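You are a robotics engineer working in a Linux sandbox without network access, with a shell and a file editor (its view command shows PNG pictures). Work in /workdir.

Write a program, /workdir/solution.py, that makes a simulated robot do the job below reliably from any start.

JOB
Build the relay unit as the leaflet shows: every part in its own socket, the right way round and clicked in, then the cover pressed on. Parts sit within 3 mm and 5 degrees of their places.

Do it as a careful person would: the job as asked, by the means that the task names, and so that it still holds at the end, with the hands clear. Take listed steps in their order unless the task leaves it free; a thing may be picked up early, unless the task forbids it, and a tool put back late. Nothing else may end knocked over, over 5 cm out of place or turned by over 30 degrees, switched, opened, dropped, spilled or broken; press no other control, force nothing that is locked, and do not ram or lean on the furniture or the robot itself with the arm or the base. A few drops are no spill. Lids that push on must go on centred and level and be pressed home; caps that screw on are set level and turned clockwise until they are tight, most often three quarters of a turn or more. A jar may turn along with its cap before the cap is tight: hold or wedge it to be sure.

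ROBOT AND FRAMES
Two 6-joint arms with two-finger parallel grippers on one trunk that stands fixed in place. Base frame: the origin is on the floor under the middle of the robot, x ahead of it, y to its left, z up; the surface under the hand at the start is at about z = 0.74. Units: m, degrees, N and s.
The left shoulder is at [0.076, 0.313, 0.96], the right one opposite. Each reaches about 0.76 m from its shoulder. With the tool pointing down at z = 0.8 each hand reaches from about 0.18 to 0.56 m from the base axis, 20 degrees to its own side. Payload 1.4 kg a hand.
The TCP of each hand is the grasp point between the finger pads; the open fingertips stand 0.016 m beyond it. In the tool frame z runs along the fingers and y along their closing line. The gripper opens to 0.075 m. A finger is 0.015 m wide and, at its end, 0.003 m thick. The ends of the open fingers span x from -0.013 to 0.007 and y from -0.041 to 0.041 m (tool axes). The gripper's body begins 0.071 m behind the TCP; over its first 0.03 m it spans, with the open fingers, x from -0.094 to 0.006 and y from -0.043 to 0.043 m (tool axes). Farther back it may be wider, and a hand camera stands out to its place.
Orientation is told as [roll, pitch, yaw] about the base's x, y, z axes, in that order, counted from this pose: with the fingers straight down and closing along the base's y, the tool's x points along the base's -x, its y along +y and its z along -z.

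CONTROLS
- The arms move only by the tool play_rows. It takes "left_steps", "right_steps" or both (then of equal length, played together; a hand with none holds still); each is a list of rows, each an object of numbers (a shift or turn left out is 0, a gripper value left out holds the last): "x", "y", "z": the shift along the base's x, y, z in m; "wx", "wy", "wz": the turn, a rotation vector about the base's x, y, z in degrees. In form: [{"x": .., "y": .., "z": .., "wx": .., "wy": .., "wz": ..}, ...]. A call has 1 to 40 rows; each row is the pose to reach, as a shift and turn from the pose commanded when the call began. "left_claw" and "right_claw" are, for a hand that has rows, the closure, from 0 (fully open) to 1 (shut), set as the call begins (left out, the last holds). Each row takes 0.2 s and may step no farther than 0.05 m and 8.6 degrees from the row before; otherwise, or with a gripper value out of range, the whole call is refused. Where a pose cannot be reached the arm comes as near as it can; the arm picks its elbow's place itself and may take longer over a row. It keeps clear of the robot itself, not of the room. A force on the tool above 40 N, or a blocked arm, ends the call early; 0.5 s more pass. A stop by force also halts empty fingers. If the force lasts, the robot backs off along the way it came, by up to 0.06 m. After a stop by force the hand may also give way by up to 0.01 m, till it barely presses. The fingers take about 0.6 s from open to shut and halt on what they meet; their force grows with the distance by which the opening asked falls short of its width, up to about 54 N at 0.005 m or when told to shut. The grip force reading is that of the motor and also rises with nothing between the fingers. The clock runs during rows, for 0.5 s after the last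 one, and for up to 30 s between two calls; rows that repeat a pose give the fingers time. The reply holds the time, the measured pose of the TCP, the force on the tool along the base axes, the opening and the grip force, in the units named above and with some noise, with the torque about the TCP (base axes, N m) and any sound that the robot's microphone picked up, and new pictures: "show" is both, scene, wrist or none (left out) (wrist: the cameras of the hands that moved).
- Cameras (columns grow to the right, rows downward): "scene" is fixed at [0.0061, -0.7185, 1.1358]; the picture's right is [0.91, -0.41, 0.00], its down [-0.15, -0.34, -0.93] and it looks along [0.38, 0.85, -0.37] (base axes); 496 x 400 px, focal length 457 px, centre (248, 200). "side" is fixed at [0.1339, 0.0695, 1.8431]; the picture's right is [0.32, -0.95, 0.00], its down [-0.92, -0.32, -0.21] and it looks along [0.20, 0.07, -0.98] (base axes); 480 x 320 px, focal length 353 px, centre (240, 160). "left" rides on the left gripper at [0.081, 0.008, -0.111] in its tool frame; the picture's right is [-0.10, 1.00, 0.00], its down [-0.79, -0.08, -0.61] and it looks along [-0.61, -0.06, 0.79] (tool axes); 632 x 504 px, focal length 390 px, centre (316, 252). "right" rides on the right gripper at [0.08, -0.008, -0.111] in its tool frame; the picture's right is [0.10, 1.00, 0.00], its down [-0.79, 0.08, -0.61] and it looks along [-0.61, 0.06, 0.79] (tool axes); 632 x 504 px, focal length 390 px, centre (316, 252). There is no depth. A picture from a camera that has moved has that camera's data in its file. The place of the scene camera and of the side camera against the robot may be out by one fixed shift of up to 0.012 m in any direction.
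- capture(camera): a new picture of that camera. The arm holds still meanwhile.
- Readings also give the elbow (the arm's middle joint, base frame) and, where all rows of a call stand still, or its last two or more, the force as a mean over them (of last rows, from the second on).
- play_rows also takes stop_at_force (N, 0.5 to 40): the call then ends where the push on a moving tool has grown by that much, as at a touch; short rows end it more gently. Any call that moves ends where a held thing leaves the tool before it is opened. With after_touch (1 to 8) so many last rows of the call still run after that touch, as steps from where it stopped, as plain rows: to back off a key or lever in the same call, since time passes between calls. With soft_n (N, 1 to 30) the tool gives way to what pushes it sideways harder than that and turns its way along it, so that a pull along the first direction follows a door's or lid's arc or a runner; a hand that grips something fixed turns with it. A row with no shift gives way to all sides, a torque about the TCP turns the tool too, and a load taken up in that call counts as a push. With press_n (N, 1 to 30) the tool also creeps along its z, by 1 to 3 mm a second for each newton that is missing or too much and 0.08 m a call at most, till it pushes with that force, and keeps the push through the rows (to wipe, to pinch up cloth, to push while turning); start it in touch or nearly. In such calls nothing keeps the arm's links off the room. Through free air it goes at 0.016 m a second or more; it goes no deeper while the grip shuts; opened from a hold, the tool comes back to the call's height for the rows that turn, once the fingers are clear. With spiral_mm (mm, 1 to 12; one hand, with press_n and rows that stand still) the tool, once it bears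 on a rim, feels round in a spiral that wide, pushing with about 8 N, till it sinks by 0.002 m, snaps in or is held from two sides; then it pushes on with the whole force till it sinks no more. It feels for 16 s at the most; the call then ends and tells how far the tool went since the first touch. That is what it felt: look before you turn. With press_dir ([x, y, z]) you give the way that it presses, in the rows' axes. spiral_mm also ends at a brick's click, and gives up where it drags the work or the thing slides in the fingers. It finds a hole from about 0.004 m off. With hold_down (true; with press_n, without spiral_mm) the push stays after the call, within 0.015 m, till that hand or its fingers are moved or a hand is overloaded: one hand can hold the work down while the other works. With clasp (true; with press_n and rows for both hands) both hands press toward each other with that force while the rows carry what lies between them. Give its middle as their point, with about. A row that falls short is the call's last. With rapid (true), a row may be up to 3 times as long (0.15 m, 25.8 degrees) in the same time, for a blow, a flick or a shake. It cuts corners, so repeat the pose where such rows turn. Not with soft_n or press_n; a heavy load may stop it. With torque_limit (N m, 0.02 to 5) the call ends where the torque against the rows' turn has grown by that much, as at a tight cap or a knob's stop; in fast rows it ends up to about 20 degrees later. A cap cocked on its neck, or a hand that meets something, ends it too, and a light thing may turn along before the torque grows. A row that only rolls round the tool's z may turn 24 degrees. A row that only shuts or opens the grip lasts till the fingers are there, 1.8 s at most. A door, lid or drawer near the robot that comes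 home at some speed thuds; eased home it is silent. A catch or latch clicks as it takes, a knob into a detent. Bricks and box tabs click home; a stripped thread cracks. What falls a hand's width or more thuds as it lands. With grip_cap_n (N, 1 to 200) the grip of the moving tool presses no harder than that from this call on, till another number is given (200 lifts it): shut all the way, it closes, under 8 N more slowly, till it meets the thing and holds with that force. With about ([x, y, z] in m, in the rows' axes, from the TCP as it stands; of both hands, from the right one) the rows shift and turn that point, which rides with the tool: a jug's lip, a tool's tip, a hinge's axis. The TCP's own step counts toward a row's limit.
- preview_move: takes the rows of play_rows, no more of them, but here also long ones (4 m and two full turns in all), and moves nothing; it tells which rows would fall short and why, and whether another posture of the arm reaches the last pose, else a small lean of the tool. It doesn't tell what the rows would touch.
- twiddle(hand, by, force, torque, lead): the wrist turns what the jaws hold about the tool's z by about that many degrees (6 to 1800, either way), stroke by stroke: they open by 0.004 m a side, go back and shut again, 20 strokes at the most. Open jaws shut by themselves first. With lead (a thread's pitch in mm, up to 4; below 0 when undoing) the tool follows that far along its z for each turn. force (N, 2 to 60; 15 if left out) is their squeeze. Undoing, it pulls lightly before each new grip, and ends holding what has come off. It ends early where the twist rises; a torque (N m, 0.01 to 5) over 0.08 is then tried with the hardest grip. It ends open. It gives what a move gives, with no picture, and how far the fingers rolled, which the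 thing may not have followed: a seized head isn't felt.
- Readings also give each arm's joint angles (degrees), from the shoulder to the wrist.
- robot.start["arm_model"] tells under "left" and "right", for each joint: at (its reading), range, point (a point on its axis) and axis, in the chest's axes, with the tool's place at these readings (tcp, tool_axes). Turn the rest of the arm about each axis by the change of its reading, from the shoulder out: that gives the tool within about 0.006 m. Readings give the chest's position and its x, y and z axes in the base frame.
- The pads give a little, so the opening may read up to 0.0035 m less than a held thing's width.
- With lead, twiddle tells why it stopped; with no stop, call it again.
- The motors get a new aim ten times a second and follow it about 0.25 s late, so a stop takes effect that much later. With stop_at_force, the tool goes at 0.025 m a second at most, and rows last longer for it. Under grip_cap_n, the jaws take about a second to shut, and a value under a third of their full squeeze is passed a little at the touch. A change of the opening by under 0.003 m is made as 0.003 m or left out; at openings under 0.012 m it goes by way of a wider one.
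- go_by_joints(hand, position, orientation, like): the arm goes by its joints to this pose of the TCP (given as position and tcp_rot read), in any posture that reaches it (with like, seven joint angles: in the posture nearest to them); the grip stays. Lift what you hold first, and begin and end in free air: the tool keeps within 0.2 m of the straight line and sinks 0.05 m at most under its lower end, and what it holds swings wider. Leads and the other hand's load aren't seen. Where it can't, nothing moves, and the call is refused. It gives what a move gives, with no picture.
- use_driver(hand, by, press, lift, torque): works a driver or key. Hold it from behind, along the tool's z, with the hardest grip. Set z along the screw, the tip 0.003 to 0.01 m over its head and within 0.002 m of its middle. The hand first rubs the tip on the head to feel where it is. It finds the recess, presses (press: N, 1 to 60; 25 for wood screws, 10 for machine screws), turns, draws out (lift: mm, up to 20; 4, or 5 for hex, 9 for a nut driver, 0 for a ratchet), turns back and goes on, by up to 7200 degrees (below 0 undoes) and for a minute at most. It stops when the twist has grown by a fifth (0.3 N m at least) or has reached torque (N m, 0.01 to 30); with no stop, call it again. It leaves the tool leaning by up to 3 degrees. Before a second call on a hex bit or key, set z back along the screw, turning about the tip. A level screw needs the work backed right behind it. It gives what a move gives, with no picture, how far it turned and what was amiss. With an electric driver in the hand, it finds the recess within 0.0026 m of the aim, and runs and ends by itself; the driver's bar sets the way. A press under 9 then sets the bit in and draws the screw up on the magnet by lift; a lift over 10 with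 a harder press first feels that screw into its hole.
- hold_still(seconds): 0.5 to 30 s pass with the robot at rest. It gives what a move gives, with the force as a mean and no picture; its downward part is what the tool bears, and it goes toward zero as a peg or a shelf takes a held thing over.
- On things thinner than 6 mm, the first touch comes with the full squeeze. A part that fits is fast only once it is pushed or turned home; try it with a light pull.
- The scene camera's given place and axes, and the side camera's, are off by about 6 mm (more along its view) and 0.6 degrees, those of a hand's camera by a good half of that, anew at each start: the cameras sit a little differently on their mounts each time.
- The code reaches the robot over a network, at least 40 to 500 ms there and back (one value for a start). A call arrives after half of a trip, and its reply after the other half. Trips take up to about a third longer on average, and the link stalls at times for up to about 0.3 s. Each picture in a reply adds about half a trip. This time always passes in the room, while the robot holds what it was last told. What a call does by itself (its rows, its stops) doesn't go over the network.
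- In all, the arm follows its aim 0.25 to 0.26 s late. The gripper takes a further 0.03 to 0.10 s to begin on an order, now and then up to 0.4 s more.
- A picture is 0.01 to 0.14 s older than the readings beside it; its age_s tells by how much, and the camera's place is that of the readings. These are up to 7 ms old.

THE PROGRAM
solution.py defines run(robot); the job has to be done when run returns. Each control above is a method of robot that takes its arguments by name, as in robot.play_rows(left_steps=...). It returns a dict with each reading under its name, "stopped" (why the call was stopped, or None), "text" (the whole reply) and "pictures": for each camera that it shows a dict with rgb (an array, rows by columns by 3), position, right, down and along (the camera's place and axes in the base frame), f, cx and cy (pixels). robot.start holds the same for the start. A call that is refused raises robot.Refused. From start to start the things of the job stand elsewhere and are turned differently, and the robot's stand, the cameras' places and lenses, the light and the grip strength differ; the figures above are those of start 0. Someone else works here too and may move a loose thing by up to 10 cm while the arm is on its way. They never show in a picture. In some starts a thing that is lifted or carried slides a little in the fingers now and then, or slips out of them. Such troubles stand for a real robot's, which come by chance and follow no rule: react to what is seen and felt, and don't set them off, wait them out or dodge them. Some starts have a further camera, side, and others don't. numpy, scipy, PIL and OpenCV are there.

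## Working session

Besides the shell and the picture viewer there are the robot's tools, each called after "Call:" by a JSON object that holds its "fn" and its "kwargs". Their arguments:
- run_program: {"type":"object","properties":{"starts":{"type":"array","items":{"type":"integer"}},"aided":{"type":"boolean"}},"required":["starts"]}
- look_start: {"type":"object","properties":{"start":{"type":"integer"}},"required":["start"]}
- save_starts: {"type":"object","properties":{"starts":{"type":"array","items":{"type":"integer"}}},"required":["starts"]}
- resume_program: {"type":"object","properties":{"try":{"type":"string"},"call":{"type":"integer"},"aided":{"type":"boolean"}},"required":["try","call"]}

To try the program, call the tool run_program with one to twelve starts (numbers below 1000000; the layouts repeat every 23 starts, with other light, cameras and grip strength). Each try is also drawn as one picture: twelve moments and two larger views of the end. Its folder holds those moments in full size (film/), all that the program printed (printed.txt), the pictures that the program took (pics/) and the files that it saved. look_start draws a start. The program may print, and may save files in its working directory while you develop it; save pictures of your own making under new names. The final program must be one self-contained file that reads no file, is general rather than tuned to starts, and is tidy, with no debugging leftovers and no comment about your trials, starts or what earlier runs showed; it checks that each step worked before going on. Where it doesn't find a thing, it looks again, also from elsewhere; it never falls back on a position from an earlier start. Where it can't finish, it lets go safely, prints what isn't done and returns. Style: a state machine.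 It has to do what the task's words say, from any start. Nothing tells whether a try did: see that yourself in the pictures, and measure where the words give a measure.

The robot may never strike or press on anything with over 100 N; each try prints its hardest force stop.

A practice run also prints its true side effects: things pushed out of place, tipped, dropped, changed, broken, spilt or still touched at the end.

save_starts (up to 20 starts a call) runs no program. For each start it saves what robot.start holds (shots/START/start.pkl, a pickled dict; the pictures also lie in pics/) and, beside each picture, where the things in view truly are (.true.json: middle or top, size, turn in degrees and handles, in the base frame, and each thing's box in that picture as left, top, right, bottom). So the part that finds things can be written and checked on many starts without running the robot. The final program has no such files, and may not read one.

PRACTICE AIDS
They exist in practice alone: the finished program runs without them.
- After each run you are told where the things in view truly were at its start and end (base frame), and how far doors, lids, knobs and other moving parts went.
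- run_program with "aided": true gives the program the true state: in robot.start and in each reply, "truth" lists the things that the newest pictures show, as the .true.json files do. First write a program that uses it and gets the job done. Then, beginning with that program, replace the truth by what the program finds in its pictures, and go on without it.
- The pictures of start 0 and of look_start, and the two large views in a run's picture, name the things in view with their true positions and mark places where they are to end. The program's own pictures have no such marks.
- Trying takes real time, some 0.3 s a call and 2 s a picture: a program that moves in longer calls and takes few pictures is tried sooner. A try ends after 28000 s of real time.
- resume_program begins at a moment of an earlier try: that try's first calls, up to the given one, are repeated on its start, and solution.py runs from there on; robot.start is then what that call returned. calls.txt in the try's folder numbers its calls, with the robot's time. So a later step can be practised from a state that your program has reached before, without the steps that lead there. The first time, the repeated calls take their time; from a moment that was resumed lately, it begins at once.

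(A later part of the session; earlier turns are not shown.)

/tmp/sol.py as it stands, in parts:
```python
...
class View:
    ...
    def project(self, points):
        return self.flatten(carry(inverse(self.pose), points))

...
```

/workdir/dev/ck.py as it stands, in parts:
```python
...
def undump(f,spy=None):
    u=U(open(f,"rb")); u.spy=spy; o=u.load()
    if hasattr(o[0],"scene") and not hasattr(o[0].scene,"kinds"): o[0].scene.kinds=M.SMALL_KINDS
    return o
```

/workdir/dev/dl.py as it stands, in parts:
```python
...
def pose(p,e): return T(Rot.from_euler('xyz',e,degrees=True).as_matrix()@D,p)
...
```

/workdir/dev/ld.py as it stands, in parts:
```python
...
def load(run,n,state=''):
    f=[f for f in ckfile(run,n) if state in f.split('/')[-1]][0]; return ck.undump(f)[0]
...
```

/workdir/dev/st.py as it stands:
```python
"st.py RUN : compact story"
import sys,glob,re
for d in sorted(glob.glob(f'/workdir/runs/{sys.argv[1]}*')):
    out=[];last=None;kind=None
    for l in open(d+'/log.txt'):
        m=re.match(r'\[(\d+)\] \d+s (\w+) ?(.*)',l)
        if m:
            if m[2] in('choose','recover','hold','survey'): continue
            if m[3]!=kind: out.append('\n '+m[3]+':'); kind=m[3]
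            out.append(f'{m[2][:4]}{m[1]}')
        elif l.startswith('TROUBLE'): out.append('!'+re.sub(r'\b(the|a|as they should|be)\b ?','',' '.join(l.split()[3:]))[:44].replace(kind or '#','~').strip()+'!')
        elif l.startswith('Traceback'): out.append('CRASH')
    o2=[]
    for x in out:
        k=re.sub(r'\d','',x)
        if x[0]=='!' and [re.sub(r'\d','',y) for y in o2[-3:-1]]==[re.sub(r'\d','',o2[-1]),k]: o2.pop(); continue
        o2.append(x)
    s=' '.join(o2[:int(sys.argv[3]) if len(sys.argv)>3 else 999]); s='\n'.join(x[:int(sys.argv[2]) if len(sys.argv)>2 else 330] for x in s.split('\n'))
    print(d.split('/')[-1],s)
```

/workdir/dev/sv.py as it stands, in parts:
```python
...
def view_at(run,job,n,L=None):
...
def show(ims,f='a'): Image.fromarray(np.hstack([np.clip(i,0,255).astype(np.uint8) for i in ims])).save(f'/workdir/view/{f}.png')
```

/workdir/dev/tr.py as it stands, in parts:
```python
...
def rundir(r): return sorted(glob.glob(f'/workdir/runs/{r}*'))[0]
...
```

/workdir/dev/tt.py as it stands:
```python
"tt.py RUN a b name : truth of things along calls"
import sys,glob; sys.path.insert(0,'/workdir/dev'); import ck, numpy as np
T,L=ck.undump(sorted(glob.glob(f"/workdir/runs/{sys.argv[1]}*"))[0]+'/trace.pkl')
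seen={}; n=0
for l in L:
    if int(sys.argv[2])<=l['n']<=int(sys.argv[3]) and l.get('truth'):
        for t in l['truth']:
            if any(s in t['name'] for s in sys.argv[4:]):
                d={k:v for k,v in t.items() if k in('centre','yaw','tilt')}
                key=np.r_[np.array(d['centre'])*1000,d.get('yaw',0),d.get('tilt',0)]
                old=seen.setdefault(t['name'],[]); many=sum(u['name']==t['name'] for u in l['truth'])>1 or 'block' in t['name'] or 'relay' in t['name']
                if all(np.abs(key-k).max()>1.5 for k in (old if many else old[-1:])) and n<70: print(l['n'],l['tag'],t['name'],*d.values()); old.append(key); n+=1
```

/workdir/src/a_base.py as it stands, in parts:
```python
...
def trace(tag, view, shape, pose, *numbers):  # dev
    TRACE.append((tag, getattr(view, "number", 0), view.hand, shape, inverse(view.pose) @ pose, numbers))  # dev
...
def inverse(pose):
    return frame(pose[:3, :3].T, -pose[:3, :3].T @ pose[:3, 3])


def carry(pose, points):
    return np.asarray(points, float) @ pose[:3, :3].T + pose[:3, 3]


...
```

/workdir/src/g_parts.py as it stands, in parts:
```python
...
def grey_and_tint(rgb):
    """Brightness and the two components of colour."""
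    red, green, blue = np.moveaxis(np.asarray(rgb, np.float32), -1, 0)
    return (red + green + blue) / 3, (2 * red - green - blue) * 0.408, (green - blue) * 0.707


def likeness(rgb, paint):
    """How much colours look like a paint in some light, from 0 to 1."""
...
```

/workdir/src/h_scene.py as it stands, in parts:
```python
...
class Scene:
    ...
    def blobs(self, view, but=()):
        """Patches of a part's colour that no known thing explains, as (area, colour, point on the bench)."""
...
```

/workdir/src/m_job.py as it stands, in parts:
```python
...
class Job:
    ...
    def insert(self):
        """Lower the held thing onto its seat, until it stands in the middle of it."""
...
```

View /workdir/view/a.png

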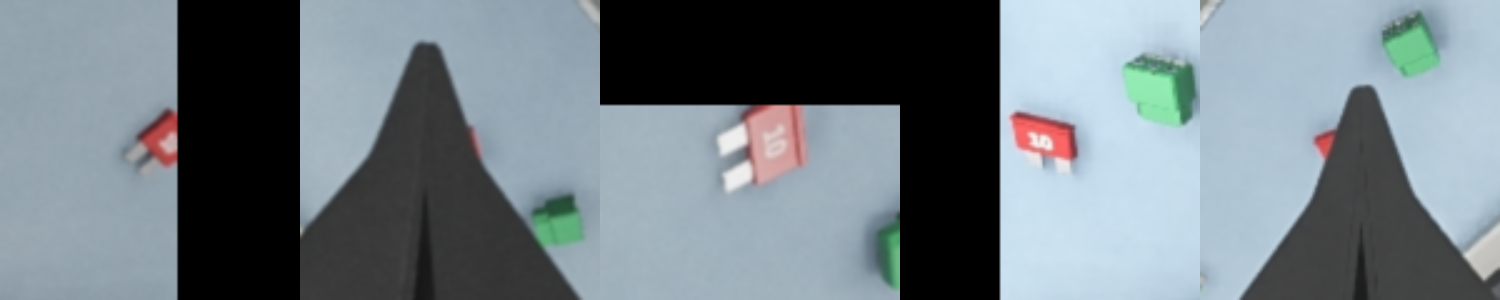

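```bash
cd /workdir; cat > /tmp/a.py <<'E'
import sys; sys.path.insert(0,'/workdir/dev')
from sv import *
run='040_start13'
job=load(run,280,'search'); L=ck.undump(tr.rundir(run)+'/trace.pkl')[1]
sc=job.scene
P=np.array([326,9,743.])
for t in sc.things: print(t.kind.name,t.middle)
ims=[]
for l in L:
  if l['call']=='capture' and 280<l['n']<370:
    v=view_at(run,job,l['n'],L)
    px=v.project(P)
    ins=0<px[0]<632 and 0<px[1]<504 and carry(inverse(v.pose),P)[2]>0
    if ins:
        rgb=v.smooth/v.gain
        print(v.number,v.hand,px,round(np.linalg.norm(v.pose[:3,3]-P)),[(round(a),c,p.round()) for a,c,p in sc.blobs(v) if np.linalg.norm((p-P)[:2])<40], v.gain.round(2))
        im=cv2.copyMakeBorder(v.smooth,60,60,60,60,cv2.BORDER_CONSTANT)[int(px[1]):int(px[1])+120,int(px[0]):int(px[0])+120]
        ims.append(cv2.resize(im,None,fx=2,fy=2))
show(ims[:7])
E
python /tmp/a.py; cat src/k_rig.py
```

```text
cover [ 327.5 -263.1  782. ]
terminal block [ 541.3 -235.5  758.4]
terminal block [312.7  61.2 750.3]
blue fuse [ 535.  -154.9  742.4]
heat sink [520.4 150.8 759.6]
radio module [615.2 361.9 756.6]
green fuse [311.3 -91.3 742.4]
terminal block [ 641.3 -212.5  746.8]
terminal block [ 623.9 -411.4  746.8]
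yellow fuse [643.4  17.1 742.4]
unit [479.4   0.4 778.9]
285 left [ 30.1 209.6] 246 [(178, 'red', array([325.,  16., 750.])), (53, 'fin', array([336.,  14., 750.]))] [1.1 1.1 1.1]
287 left [ 64.3 372.1] 588 [] [1.1 1.1 1.1]
294 right [601.1 282.5] 358 [(92, 'red', array([325.,   2., 750.]))] [1.  1.  0.9]
305 left [337.9 250.5] 250 [(186, 'fin', array([322.,  10., 750.]))] [1. 1. 1.]
308 right [382.2 304.3] 302 [] [1.  0.9 0.9]
325 left [114.4 266.5] 395 [(105, 'red', array([320.,  22., 750.]))] [1.1 1.1 1. ]
from j_plan import *

# ----------------------------------------------------------------------------- the robot's controls

STRAY_THINGS = box(3000, 3000, TABLE - 200, TABLE + 32)


class Trouble(Exception):
    """A move or a check did not go as it should."""


def camera_pose(picture):
    along = unit(picture["along"])
    right = unit(np.cross(picture["down"], along))
    return frame(np.c_[right, np.cross(along, right), along], 1000 * np.array(picture["position"]))


def between(start, goal, mm, degrees=4.0, least=1):
    """Poses along the straight line to a goal, so far apart at most."""
    count = math.ceil(max(*np.divide(apart(start, goal), (mm, degrees)), least, 1))
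    return [blend(start, goal, (i + 1) / count) for i in range(count)]


def paced(hand, aims):
    """The rows' poses from the first aim on; a stretched arm swings unless its elbow moves slowly and may settle."""
    elbows = joints_for(hand, np.array(aims))[:, 2]
    counts = np.abs(np.diff(elbows)) / np.interp(np.minimum(elbows[1:], elbows[:-1]), (28, 40, 55), (0.6, 1.2, 9))
    poses = sum((between(a, b, 48, 8.3, count) for a, b, count in zip(aims, aims[1:], counts)), [])
    return poses + aims[-1:] * (5 if elbows[-1] < 45 and len(poses) > 1 else 0)


class Rig:
    """Moves the arms to true poses and takes pictures."""

    def __init__(self, robot, scene):
        self.robot, self.scene = robot, scene
        self.arms = {name: Arm(name, scene.calibration) for name in SIDE}
        self.clicks = 0
        self.note(robot.start)
        for arm in self.arms.values():
            arm.aim = arm.reading
            self.find_mount(arm, robot.start["pictures"][arm.name])

    def other(self, arm):
        return self.arms[OTHER[arm.name]]

    def note(self, reply):
        for name, arm in self.arms.items():
            roll, pitch, yaw = reply[name + "_tcp_rot"]
            turned = spin(2, yaw) @ spin(1, pitch) @ spin(0, roll) @ spin(1, 180)
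            arm.reading = shift(*1000 * np.array(reply[name + "_position"])) @ turned
            arm.opening = 1000 * reply[name + "_opening"]
            arm.force = np.array(reply[name + "_contact_force"])
            if arm.held:
                arm.held.pose = arm.tool @ inverse(arm.grasp.pose)

    @staticmethod
    def find_mount(arm, picture):
        """Find where the camera truly sits, from its view of the open fingers."""
        nominal = inverse(camera_pose(picture)) @ arm.reading
        view = View(picture, np.eye(4))
        view.blockers = [(PALM, nominal)]
        fits = [fit_pose(fingers_shape(OPEN), nominal @ shift(x, y), [view], (14, 7, 3, 2), nominal, stiffness(3, 0.3), blind=0)
                for x, y in itertools.product((-3, 0, 3), repeat=2)]
        arm.mount = max(fits, key=lambda fit: fit.quality).pose

    def look(self, arm):
        picture = self.robot.capture(camera=arm.name)["pictures"][arm.name]
        view = View(picture, None)
        view.hand, view.mount, view.joints = arm.name, arm.mount, joints_for(arm.name, arm.reading)
        view.blockers = [(fingers_shape(round(2 * arm.opening) / 2), arm.mount), (PALM, arm.mount)]
        self.scene.place_views([view])
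        view.number = self.robot.n  # dev
        if balance(view):
            arm.gain = view.gain
        view.gain = arm.gain
        return view

    def play(self, arm, aims, **options):
        """Play rows through poses, given as readings; return why they ended early, if they did."""
        poses = paced(arm.name, [arm.aim, *aims])
        for some in (poses[first:first + 40] for first in range(0, len(poses), 40)):
            steps = [np.r_[(aim - arm.aim)[:3, 3] / 1000, np.degrees(turn_of(aim[:3, :3] @ arm.aim[:3, :3].T))] for aim in some]
            rows = [dict(zip(("x", "y", "z", "wx", "wy", "wz"), step.tolist())) for step in steps]
            try:
                reply = self.robot.play_rows(**{arm.name + "_steps": rows}, **options)
            except self.robot.Refused as refusal:
                raise Trouble(f"a move was refused: {refusal}") from refusal
            self.note(reply)
            self.clicks += any(sound in reply["text"] for sound in ("snap", "click"))
            stopped = reply["stopped"] or ("out of reach" if "out of reach" in reply["text"] else None)
            arm.aim = arm.reading if stopped else some[-1]
            if stopped:
                return stopped
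        return None

    def follow(self, arm, poses, learn=0.6):
        """Move through true poses; a share of what the arm falls short by is made up for in the next move."""
        aims = self.scene.calibration.readings_for(arm.name, poses)
        stopped = self.play(arm, aims + aims[-1:])
        if stopped:
            raise Trouble(f"the {arm.name} arm was stopped: {stopped}")
        arm.aim = blend(arm.aim, arm.reading, learn)

    def line(self, arm, goal, mm=12.0, learn=0.6):
        """Move straight to a pose, by so many mm a row."""
        self.follow(arm, between(arm.tool, goal, mm), learn)

    def approach(self, arm, goal, back):
        """Come to a pose slowly from behind it, so that the joints' friction leaves the same error each time."""
        behind = moved(goal, 14 * back)
        self.follow(arm, between(arm.tool, behind, 12) + between(behind, goal, 3), 0.8)

    @staticmethod
    def bent(arm, reading, point, newtons):
        """The joint angles to aim at so that a point in the tool's frame pushes down: the joints are springs."""
        joints = joints_for(arm.name, reading)
        levers = (step_map(shift(*point)) @ jacobian(links(arm.name, joints)))[:3] / 1000
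        bend = np.degrees(np.degrees(-newtons * reading[2, :3] @ levers) / JOINT_STIFFNESS)
        return joints + bend * min(1, 165 / (apart(reading, links(arm.name, joints + bend)[-1])[0] + 1e-9))

    def lean(self, arm, point, newtons):
        """Push down at a point where the hand bears on something."""
        start, goal = joints_for(arm.name, arm.aim), self.bent(arm, arm.reading, carry(inverse(arm.tool), point), newtons)
        distance, degrees = apart(arm.aim, links(arm.name, goal)[-1])
        count = math.ceil(max(distance / 14, degrees / 2.5, 2))
        shares = np.minimum(1, np.arange(1, count + 3) / count)[:, None]
        self.play(arm, list(links(arm.name, start + shares * (goal - start))[-1]))

    def rake(self, arm, start, pull, newtons):
        """Draw the fingertips from a pose along the bench while they push down, and make up for what they lag behind."""
        first, done, more = arm.tool, np.zeros(3), pull
        for _ in range(2):
            poses = [moved(start, done)] * 2 + between(moved(start, done), moved(start, done + more), 7)
            readings = self.scene.calibration.readings_for(arm.name, poses + poses[-1:])
            self.play(arm, [links(arm.name, self.bent(arm, reading, TIP, newtons))[-1] for reading in readings])
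            lag = (pull + carry(first, TIP) - carry(arm.tool, TIP)) @ unit(pull)
            done, more = done + more, unit(pull) * np.clip(lag, 1, 25)
        self.lean(arm, carry(arm.tool, TIP), 0)

    def set_opening(self, arm, opening):
        arm.shut = opening == 0
        self.play(arm, [arm.aim], **{arm.name + "_claw": float(1 - opening / OPEN)})

    def route(self, arm, goal):
        """Poses along a free way to a goal, or None; an empty hand that might be in the way goes home first."""
        other, start, leaflet = self.other(arm), arm.tool, self.scene.fixtures.get("leaflet")
        if not other.held and apart(other.tool, other.home)[0] > 30 and not np.allclose(goal, arm.home):
            self.travel(other, other.home)
        groups = [FURNITURE, self.scene.solids([arm.held, leaflet]), leaflet.solids() if leaflet else [], [STRAY_THINGS]]
        raised = [shift(z=height) @ pose for height in (40, 90) for pose in (start, goal)]
        middle = shift(270, SIDE[arm.name] * 180, TABLE + 200) @ spin(2, SIDE[arm.name] * -30) @ spin(1, 180)
        drawn_in = moved(start, 50 * UP + 110 * unit((shoulder(arm.name) - start[:3, 3]) * (1, 1, 0)))
        detours = ([], raised[:2], raised[2:], [middle], [drawn_in], [arm.home], [raised[0], arm.home, raised[1]])
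        for (wanted, count), stops in itertools.product(((22, 4), (10, 4), (3, 3)), detours):
            poses = [start, *stops, goal]
            ways = (arm.way(a, b, groups[:count], other, wanted) for a, b in zip(poses, poses[1:]))
            legs = list(itertools.takewhile(bool, ways))
            if len(legs) > len(stops):
                return sum(legs, [])
        return None

    def travel(self, arm, goal):
        poses = self.route(arm, goal)
        if poses is None:
            raise Trouble(f"the {arm.name} arm found no free way")
        self.follow(arm, poses)

    def view_of(self, point, distance, earlier=()):
        """Look at a point with the free hand that sees it best."""
        options = []
        for arm in (arm for arm in self.arms.values() if not arm.held):
            other = self.other(arm)
            solids = FURNITURE + self.scene.solids() + [solid.at(other.tool) for solid in BODY if other.held]
            poses, costs = arm.viewpoints(point, distance, solids, earlier)
            if other.held and len(poses):
                costs += tight(arm.room_to(other, poses), 55, 0.5)
            options += [(costs[i], arm, poses[i]) for i in np.argsort(costs)[:3] if np.isfinite(costs[i])]
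        for _, arm, pose in sorted(options, key=lambda option: option[0]):
            poses = self.route(arm, pose)
            if poses:
                self.follow(arm, poses)
                return self.look(arm)
        raise Trouble("no hand can see the spot")
```

View /workdir/view/a.png

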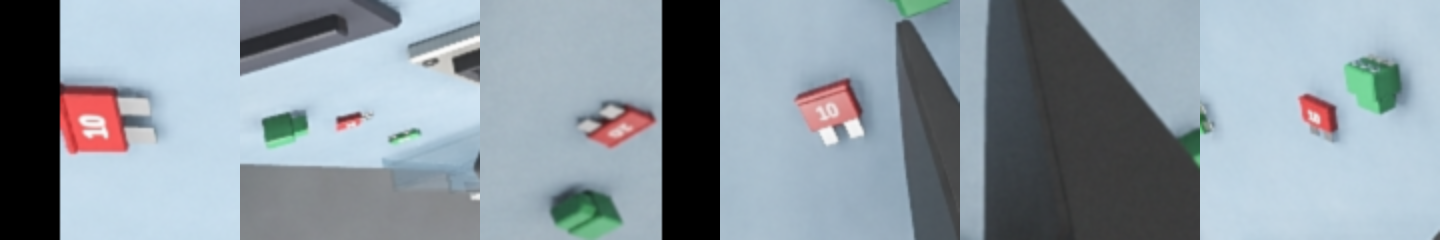

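```bash
cd /workdir; cat > /tmp/a.py <<'E'
import sys; sys.path.insert(0,'/workdir/dev')
from sv import *
run='040_start13'
job=load(run,280,'search'); L=ck.undump(tr.rundir(run)+'/trace.pkl')[1]
sc=job.scene
P=np.array([326,9,743.])
print(PAINT, MAT)
for c in ("orange", "blue", "red", "yellow", "green"):
    l,a,b=grey_and_tint(PAINT[c]); print(c,l,a,b,math.hypot(a,b)/l)
for n in (285,305,10,26):
    v=view_at(run,job,n,L)
    px=v.project(P).astype(int)
    rgb=(v.smooth/v.gain)[max(0,px[1]-20):px[1]+20,max(0,px[0]-25):px[0]+25].reshape(-1,3)
    red=rgb[rgb[:,0]>1.25*rgb[:,2]]
    print(n,len(red),np.percentile(red,[20,50,80],0),np.percentile(likeness(red,'red'),[20,50,80]).round(2)*100)
E
python /tmp/a.py; cat src/l_hand.py
```

```text
{'black': (45, 45, 48), 'finger': (62, 62, 64), 'floor': (130, 130, 138), 'post': (135, 135, 143), 'wall': (92, 92, 102), 'frame': (62, 62, 68), 'plate': (185, 185, 185), 'screw': (105, 105, 108), 'key': (205, 190, 70), 'tray': (80, 80, 95), 'pocket': (70, 70, 82), 'pcb': (55, 125, 75), 'navy': (65, 80, 160), 'white': (225, 225, 228), 'metal': (175, 180, 185), 'fin': (190, 192, 195), 'shade': (75, 78, 82), 'green': (75, 175, 100), 'blue': (65, 125, 210), 'orange': (215, 130, 55), 'red': (205, 60, 60), 'yellow': (215, 195, 65), 'gold': (205, 185, 120), 'paper': (225, 225, 222), 'mirror': (175, 180, 185)} [160. 185. 205.]
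orange 133.33333 99.96 53.025 0.8486492
blue 133.33333 -83.64 -60.095 0.77242935
red 108.333336 118.32 0.0 1.0921845
yellow 158.33333 69.36 91.91 0.7272285
green 116.666664 -51.0 53.025 0.6306062
285 729 [[173.9  69.   73.9]
 [211.9  84.9  87.6]
 [219.4  88.1  91.8]] [ 96.  99. 100.]
305 437 [[155.8  85.5  90.4]
 [204.5 136.4 140.3]
 [212.3 150.8 155. ]] [ 1. 13. 76.]
10 217 [[171.5 103.  105.6]
 [197.5 135.5 140.1]
 [208.8 157.4 163.1]] [ 0.  2. 67.]
26 12 [[118.3  71.5  78.7]
 [134.8  86.3  95.4]
 [152.8 101.5 109.6]] [ 4. 24. 48.]
from k_rig import *

# ----------------------------------------------------------------------------- working by sight


def squared(kind, grip, pose):
    """The tool's pose in a thing's frame, turned and shifted so that the pads lie on the faces of a grip."""
    axis, solid = kind.grips[grip]
    touch = carry(pose, (0, 0, 10))
    closing = np.eye(3)[axis] * np.sign(pose[axis, 1])
    centred = np.where(np.arange(3) == axis, (solid.low + solid.high) / 2, touch)
    fingers = unit(pose[:3, 2] - closing * (pose[:3, 2] @ closing))
    return frame(np.c_[np.cross(closing, fingers), closing, fingers], centred - 10 * fingers)


def single_grasp(kind, grip, pose):
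    return Grasps(kind, pose[None], np.array([grip]))[0]


def grip_trust(grasp, mm, degrees):
    """Information matrix of a held thing's pose: it can only slide and turn between the pads.

    A thin thing is seen edge on, which does not show its turn; that is left as it was.
    """
    to_touch = step_map(grasp.pose @ shift(z=10))
    return to_touch.T @ stiffness((mm, 0.15, mm), (0.4, degrees if grasp.width > 8 else 0.05, 0.4)) @ to_touch


def ray_doubt(pose, point, eye, across, along, degrees):
    """Covariance of a pose of which a point is known better across a camera's ray than along it."""
    ray, back = unit(carry(pose, point) - eye) @ pose[:3, :3], step_map(shift(*-point))
    doubt = np.linalg.inv(stiffness(across, degrees))
    doubt[:3, :3] += along ** 2 * np.outer(ray, ray)
    return back @ doubt @ back.T


def best_fit(fits, enough):
    """The first fit that is good enough, else the best."""
    best = None
    for fit in fits:
        if best is None or fit.quality > best.quality + 0.03:
            best = fit
        if best.quality > enough:
            break
    return best


class Hands(Rig):
    """Takes, follows and releases things with the help of the hands' cameras."""

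    def close_in(self, arm, goal, locate, back, height, tolerance):
        """Bring the tool to a height behind a pose, which locate finds anew each time; return that pose."""
        for attempt in range(6):
            self.approach(arm, moved(goal, height * back), back)
            goal = locate()
            miss = carry(goal, TIP) + height * back - carry(arm.tool, TIP)
            say("close in", height, miss, np.linalg.norm(np.cross(miss, back)), apart(goal, arm.tool)[1])  # dev
            worst = max(np.linalg.norm(np.cross(miss, back)), abs(miss @ back) / 3, apart(goal, arm.tool)[1] / 2)
            if worst < tolerance * (1 + 0.2 * attempt):
                break
        return goal

    def take(self, arm, thing, grasp, spare):
        """Shut the fingers on a thing that lies between them; they may stay spare mm wider than its grip."""
        pose = inverse(thing.pose) @ arm.tool
        arm.grasp = single_grasp(grasp.kind, grasp.grip, squared(grasp.kind, grasp.grip, pose))
        self.set_opening(arm, 0)
        say("gripped", arm.opening, "of", grasp.width, "off", step_to(grasp.pose, pose) / STEP_UNITS)  # dev
        if arm.emptied or arm.opening > grasp.width + spare:
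            raise Trouble(f"the fingers did not close on the {thing.kind.name} as they should")
        arm.held, thing.in_hand = thing, True

    def let_go(self, arm, by):
        self.set_opening(arm, arm.grasp.opened(by))
        arm.held.in_hand, arm.held = self.other(arm).held is arm.held, None

    @staticmethod
    def held_at(arm, view, pose):
        arm.grasp, arm.held.pose = single_grasp(arm.held.kind, arm.grasp.grip, inverse(pose) @ view.tool), pose

    def fit_held(self, arm, view, mm, degrees):
        """Find the held thing between the fingers and tell how well; unless it has slid, its distance counts only in part."""
        kind, grasp = arm.held.kind, arm.grasp
        if arm.emptied:
            raise Trouble(f"the {kind.name} has left the fingers")
        square = single_grasp(kind, grasp.grip, squared(kind, grasp.grip, grasp.pose))
        prior, trust = view.tool @ inverse(square.pose), grip_trust(square, mm, degrees)
        slides = (0, -4, 4, -8, 8) if mm > 1 else (0, -4, 4)
        starts = [view.tool @ shift(x, 0, z + 10) @ spin(1, angle) @ shift(z=-10) @ inverse(grasp.pose)
                  for x, z, angle in sorted(itertools.product(slides, slides, (0, -12, 12)), key=np.linalg.norm)]

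        def attempt(start, hold):
            fit = fit_pose(kind.shape, start, [view], (8, 4, 2), prior, hold)
            step = step_to(prior, fit.pose)
            fit.quality -= np.clip(0.05 * (math.sqrt(step @ trust @ step) - 1), 0, 0.13)
            return fit

        best = best_fit(map(attempt, starts[:1] + starts, [trust, grip_trust(square, mm, 0.3)] + [trust / 4] * len(starts)), 0.72)
        trace("held", view, kind.shape, best.pose, best.quality)  # dev
        say("held", best.quality, step_to(grasp.pose, inverse(best.pose) @ view.tool) / STEP_UNITS)  # dev
        if best.quality < 0.35:
            raise Trouble(f"the {kind.name} in the hand could not be made out")
        middle = carry(best.pose, kind.shape.middle)
        ray, change = unit(middle - view.pose[:3, 3]), middle - carry(prior, kind.shape.middle)
        if kind.small and np.linalg.norm(np.cross(change, ray)) < max(0.8, mm):
            best.pose = moved(best.pose, -0.6 * (change @ ray) * ray)
        self.held_at(arm, view, best.pose)
        return best.quality

    def fit_thing(self, thing, view, mm, degrees, good=0.7):
        """Find a thing that stands still near its known pose."""
        shape, trust = thing.kind.shape, np.linalg.inv(about_middle(thing.kind, thing.pose, mm, degrees))
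        others = [(other.kind.shape, other.pose) for other in self.scene.everything([thing])
                  if other.kind is not LEAFLET and np.linalg.norm(other.middle - thing.middle) < thing.kind.radius + 30]

        def fits():
            for reaches in ((6, 3, 2), (18, 9, 4, 2)):
                yield fit_pose(shape, thing.pose, [view], reaches, thing.pose, trust, others, len(reaches) - 2)
            evidence = thing.kind.small and self.scene.evidence(view, thing.middle, thing.kind.radius, [thing])
            if evidence and evidence.valid:
                start = evidence.slide(shape, thing.pose)[1]
                yield fit_pose(shape, start, [view], (6, 3, 2), start, trust, others, 1)

        best = best_fit(fits(), good)
        trace("thing", view, thing.kind.shape, best.pose, best.quality)  # dev
        say("thing", thing.kind.name, best.quality, step_to(thing.pose, best.pose) / STEP_UNITS)  # dev
        if best.quality < good - 0.15:
            raise Trouble(f"the {thing.kind.name} is not where it was")
        thing.pose = best.pose

    def side_view(self, arm, thing):
        """The other hand's picture of a thing at an arm's fingers, placed so that it shows the thing at its known pose."""
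        view, known = self.look(self.other(arm)), thing.pose
        view.blockers += [(shape, inverse(view.pose) @ arm.tool) for shape in (fingers_shape(round(arm.opening)), PALM)]
        self.fit_thing(thing, view, 4.0, 2.0)
        view.pose, thing.pose = known @ inverse(thing.pose) @ view.pose, known
        return view

    def fit_meeting(self, giver, taker, offset):
        """Find an offered thing and each hand's fingers in the two hands' pictures.

        offset carries the taker's poses into the giver's frame; it is returned anew.
        """
        own, theirs, thing = self.look(giver), self.look(taker), giver.held
        shapes = {arm: fingers_shape(round(2 * arm.opening) / 2) for arm in (giver, taker)} | {thing: thing.kind.shape}
        poses = {giver: own.tool, taker: offset @ theirs.tool, thing: own.tool @ inverse(giver.grasp.pose)}
        info = np.zeros((12, 12))
        info[:6, :6], info[6:, 6:] = grip_trust(giver.grasp, 2.0, 3.0), stiffness(3.0, 0.7)
        for view, target in ((theirs, giver), (own, taker), (own, thing), (theirs, thing)):
            theirs.pose, pose = poses[taker] @ inverse(taker.mount), poses[target]
            rows = np.c_[np.eye(6) * (target is thing), np.eye(6) * (target is taker)]
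            rows[:, 6:] -= step_map(inverse(poses[taker]) @ pose) * (view is theirs)
            point, along, degrees = (thing.kind.shape.middle, 2.5, 1.0) if target is thing else (TIP, 6.0, 2.0)
            noise = ray_doubt(pose, point, view.pose[:3, 3], 0.25, along, degrees)
            trust = np.linalg.inv(rows @ np.linalg.inv(info) @ rows.T + noise / 4)
            others = [(shapes[key], poses[key]) for key in poses if key not in (target, self.arms[view.hand])]
            ray = unit(pose[:3, 3] - (own if view is theirs else theirs).pose[:3, 3])
            offsets, reaches = [0 * ray, -2.5 * ray, 2.5 * ray], (12, 6, 3, 2)
            if target is thing:
                offsets, reaches = offsets + [mm * axis for axis in view.pose[:3, :2].T for mm in (-5, 5)], reaches[1:]
            fit = best_fit((fit_pose(shapes[target], moved(pose, by), [view], reaches, pose, trust, others) for by in offsets), 0.78)
            trace("meet", view, shapes[target], fit.pose, fit.quality)  # dev
            say("meet", view.hand[0], target is thing, fit.count, fit.quality, (carry(fit.pose, point) - carry(pose, point)) @ view.pose[:3, :3])  # dev
            if fit.quality > (0.45 if target is thing else 0.6):
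                weight = np.linalg.inv(4 * np.linalg.inv(fit.info + stiffness(50, 30)) + noise)
                info += rows.T @ weight @ rows
                change = np.linalg.solve(info, rows.T @ weight @ step_to(pose, fit.pose))
                poses[thing], poses[taker] = nudge(poses[thing], change[:6]), nudge(poses[taker], change[6:])
            elif view is own and target is thing:
                self.fit_held(giver, own, 2.0, 6.0)
                poses[thing] = thing.pose
            elif target is thing and fit.count > 40 and fit.quality < 0.4:
                raise Trouble(f"the {thing.kind.name} does not look to the other hand as it should")
        self.held_at(giver, own, poses[thing])
        return poses[taker] @ inverse(theirs.tool)
```

```bash
cd /workdir; python dev/st.py 040_start9 220 | head -40; python dev/tt.py 040_start9 0 1200 "blue fuse" "red fuse" | awk 'NR<40' ; grep -n "drag" runs/040_start9/log.txt | head -40
```

```text
040_start9 
 board: insp31 pick33 inse44 push58 rele61 
 orange relay: insp65 pick68 set_80 insp86 pick91 hand100 inse119 push129 rele132 
 blue relay: insp135 pick139 set_151 insp157 pick162 hand171 inse193 push201 rele204 insp207 pick211 set_220 insp226 pick229 hand238 inse257 push263 rele266 
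 orange relay: insp269 pick273 drag273 insp283 pick285 hand294 inse313 push321 rele324 
 red fuse: insp327 pick333 drag333 insp343 insp345 sear348 insp399 pick405 drag405 insp415 pick419 drag419 insp429 pick433 put_444 sear448 insp451 pick456 hand469 inse488 push505 rele508 
 yellow fuse: insp511 pick517 set_529 insp535 pick540 hand552 inse574 push583 rele586 
 blue fuse: insp589 pick598 drag598 insp608 pick614 drag614 insp624 pick628 drag628 insp638 pick642 drag642 insp652 pick656 drag656 insp666 pick670 drag670 insp680 pick684 drag684 insp694 pick698 drag698 insp708 pick712 
1 survey red fuse [0.747, -0.31, 0.742] 60.0 90
1 survey blue fuse [0.702, -0.244, 0.742] 72.0 90
340 drag red fuse [0.731, -0.333, 0.742] 60.0 90
412 drag red fuse [0.657, -0.386, 0.742] 60.0 90
413 drag red fuse [0.652, -0.391, 0.742] 59.0 90
426 drag red fuse [0.553, -0.425, 0.742] 68.0 90
427 drag red fuse [0.55, -0.426, 0.742] 68.0 90
442 pick red fuse [0.553, -0.427, 0.743] 58.0 86
443 pick red fuse [0.548, -0.427, 0.764] 58.0 87
445 put_aside red fuse [0.343, 0.016, 0.803] -132.0 87
446 put_aside red fuse [0.344, 0.016, 0.747] -132.0 87
447 put_aside red fuse [0.343, 0.015, 0.742] -132.0 90
468 pick red fuse [0.341, 0.014, 0.765] -132.0 90
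470 hand_over red fuse [0.341, -0.07, 0.872] -170.0 44
486 hand_over red fuse [0.339, -0.071, 0.871] -170.0 44
489 insert red fuse [0.568, 0.12, 0.798] -90.0 1
492 insert red fuse [0.575, 0.121, 0.792] -90.0 1
494 insert red fuse [0.573, 0.122, 0.785] -90.0 1
500 insert red fuse [0.574, 0.122, 0.788] -90.0 1
504 insert red fuse [0.573, 0.121, 0.776] -90.0 1
508 push red fuse [0.573, 0.121, 0.774] -90.0 1
605 drag blue fuse [0.655, -0.223, 0.742] 58.0 90
606 drag blue fuse [0.647, -0.221, 0.742] 60.0 90
622 drag blue fuse [0.646, -0.228, 0.742] 60.0 90
623 drag blue fuse [0.646, -0.23, 0.742] 61.0 90
624 drag blue fuse [0.645, -0.23, 0.742] 63.0 90
636 drag blue fuse [0.653, -0.252, 0.742] 68.0 90
649 drag blue fuse [0.653, -0.254, 0.742] 68.0 90
650 drag blue fuse [0.652, -0.274, 0.742] 82.0 90
652 drag blue fuse [0.652, -0.275, 0.742] 84.0 90
664 drag blue fuse [0.653, -0.28, 0.742] 87.0 90
665 drag blue fuse [0.653, -0.282, 0.742] 88.0 90
677 drag blue fuse [0.653, -0.28, 0.742] 89.0 90
678 drag blue fuse [0.65, -0.271, 0.742] 89.0 90
692 drag blue fuse [0.65, -0.266, 0.742] 89.0 90
693 drag blue fuse [0.65, -0.262, 0.742] 90.0 90
705 drag blue fuse [0.65, -0.275, 0.742] 90.0 89
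706 drag blue fuse [0.649, -0.286, 0.742] 89.0 89
733 drag blue fuse [0.648, -0.274, 0.742] 87.0 90
272:[273] 303s drag orange relay
273:    drag left tilt 56.00 [-103.4   37.6    0. ] [21.7 -7.9  7. ] [ 10.4  82.8  36.6   3.2 -17.7  72.2]
275:    dragged [-4.6 -2.1  4. ] [-103.2   31.4    1.5]
337:[333] 365s drag red fuse
338:    drag right tilt 54.00 [-55.  -95.3   0. ] [0.  0.  5.1] [  1.   79.4  24.    4.1   6.8 -76.3]
340:    dragged [ 1.1 -0.8  0.9] [-60.7 -85.7  -3.1]
353:[405] 466s drag red fuse
354:    drag right tilt 54.00 [-84.3 -70.7   0. ] [0.  0.  5.1] [-6.9 76.6 37.3  0.7  3.6 65.9]
356:    dragged [-1.4  0.4  1.7] [-82.9 -67.9   1.8]
362:[419] 479s drag red fuse
363:    drag right tilt 40.00 [-103.4  -37.6    0. ] [19.   6.9  2. ] [-11.9  65.8  60.3   9.    2.3  95.7]
365:    dragged [-0.1  0.5  0.2] [-102.6  -35.    -1.7]
545:[598] 635s drag blue fuse
546:    drag right tilt 44.00 [-56.4  20.5   0. ] [15.7 -5.7  2.1] [  3.8  74.7  33.5  16.3 -12.9  92.5]
548:    dragged [ 4.7  0.5 -1.4] [-56.8  17.6  -1.3]
555:[614] 647s drag blue fuse
556:    drag right tilt 32.00 [ -4.2 -23.6   0. ] [ 3.  16.9  1.7] [ 14.3  65.6  54.2  22.5  -3.1 -95.9]
558:    dragged [-2.2 -0.1  0.8] [ -2.9 -12.3  -1.8]
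564:[628] 656s drag blue fuse
565:    drag right tilt 40.00 [  4.2 -23.6   0. ] [-3.2 18.2  3.6] [ 7.3 61.9 61.  12.8 -6.3 46.5]
567:    dragged [0.5 0.2 1.1] [  4.6 -29.   -1.4]
573:[642] 666s drag blue fuse
574:    drag right tilt 40.00 [ -6.9 -39.4   0. ] [ 2.9 16.5  3.3] [  8.4  64.   57.   13.7   4.4 -56.4]
576:    dragged [-1.5 -0.3  0.7] [ -7.  -27.2  -0.9]
582:[656] 677s drag blue fuse
583:    drag right tilt 40.00 [ -4.2 -23.6   0. ] [ 2.9 16.7  4. ] [ 5.1 65.8 48.5 18.1 -1.4 -9.5]
585:    dragged [-2.2 -0.4  1.9] [ -2.7 -12.3  -1.1]
591:[670] 685s drag blue fuse
592:    drag right tilt 40.00 [-12.   20.8   0. ] [ 10.  -17.3   2.5] [ -1.8  63.6  59.5  16.9  21.1 -98.6]
594:    dragged [-7.  -0.1  3.8] [-12.3  14.3  -1.8]
600:[684] 694s drag blue fuse
601:    drag right tilt 40.00 [-4.2 23.6  0. ] [  3.2 -17.9   1.4] [-6.3 64.9 60.6 11.2 12.4 73.4]
603:    dragged [-8.9  0.6  3.5] [-1.9 10.5 -1.9]
609:[698] 702s drag blue fuse
610:    drag right tilt 32.00 [ -4.2 -23.6   0. ] [ 3.1 17.5  2.1] [  0.8  63.4  60.5  19.1   1.8 106. ]
612:    dragged [1.6 1.  0.1] [ -1.3 -23.1   1. ]
618:[712] 711s drag blue fuse
619:    drag right tilt 42.00 [-4.2 23.6  0. ] [  3.1 -17.8   3.8] [-5.5 65.  53.9 14.  11.3 25.7]
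621:    dragged [-1.   0.3  1.5] [-1.   5.4 -1.1]
627:[726] 720s drag blue fuse
```

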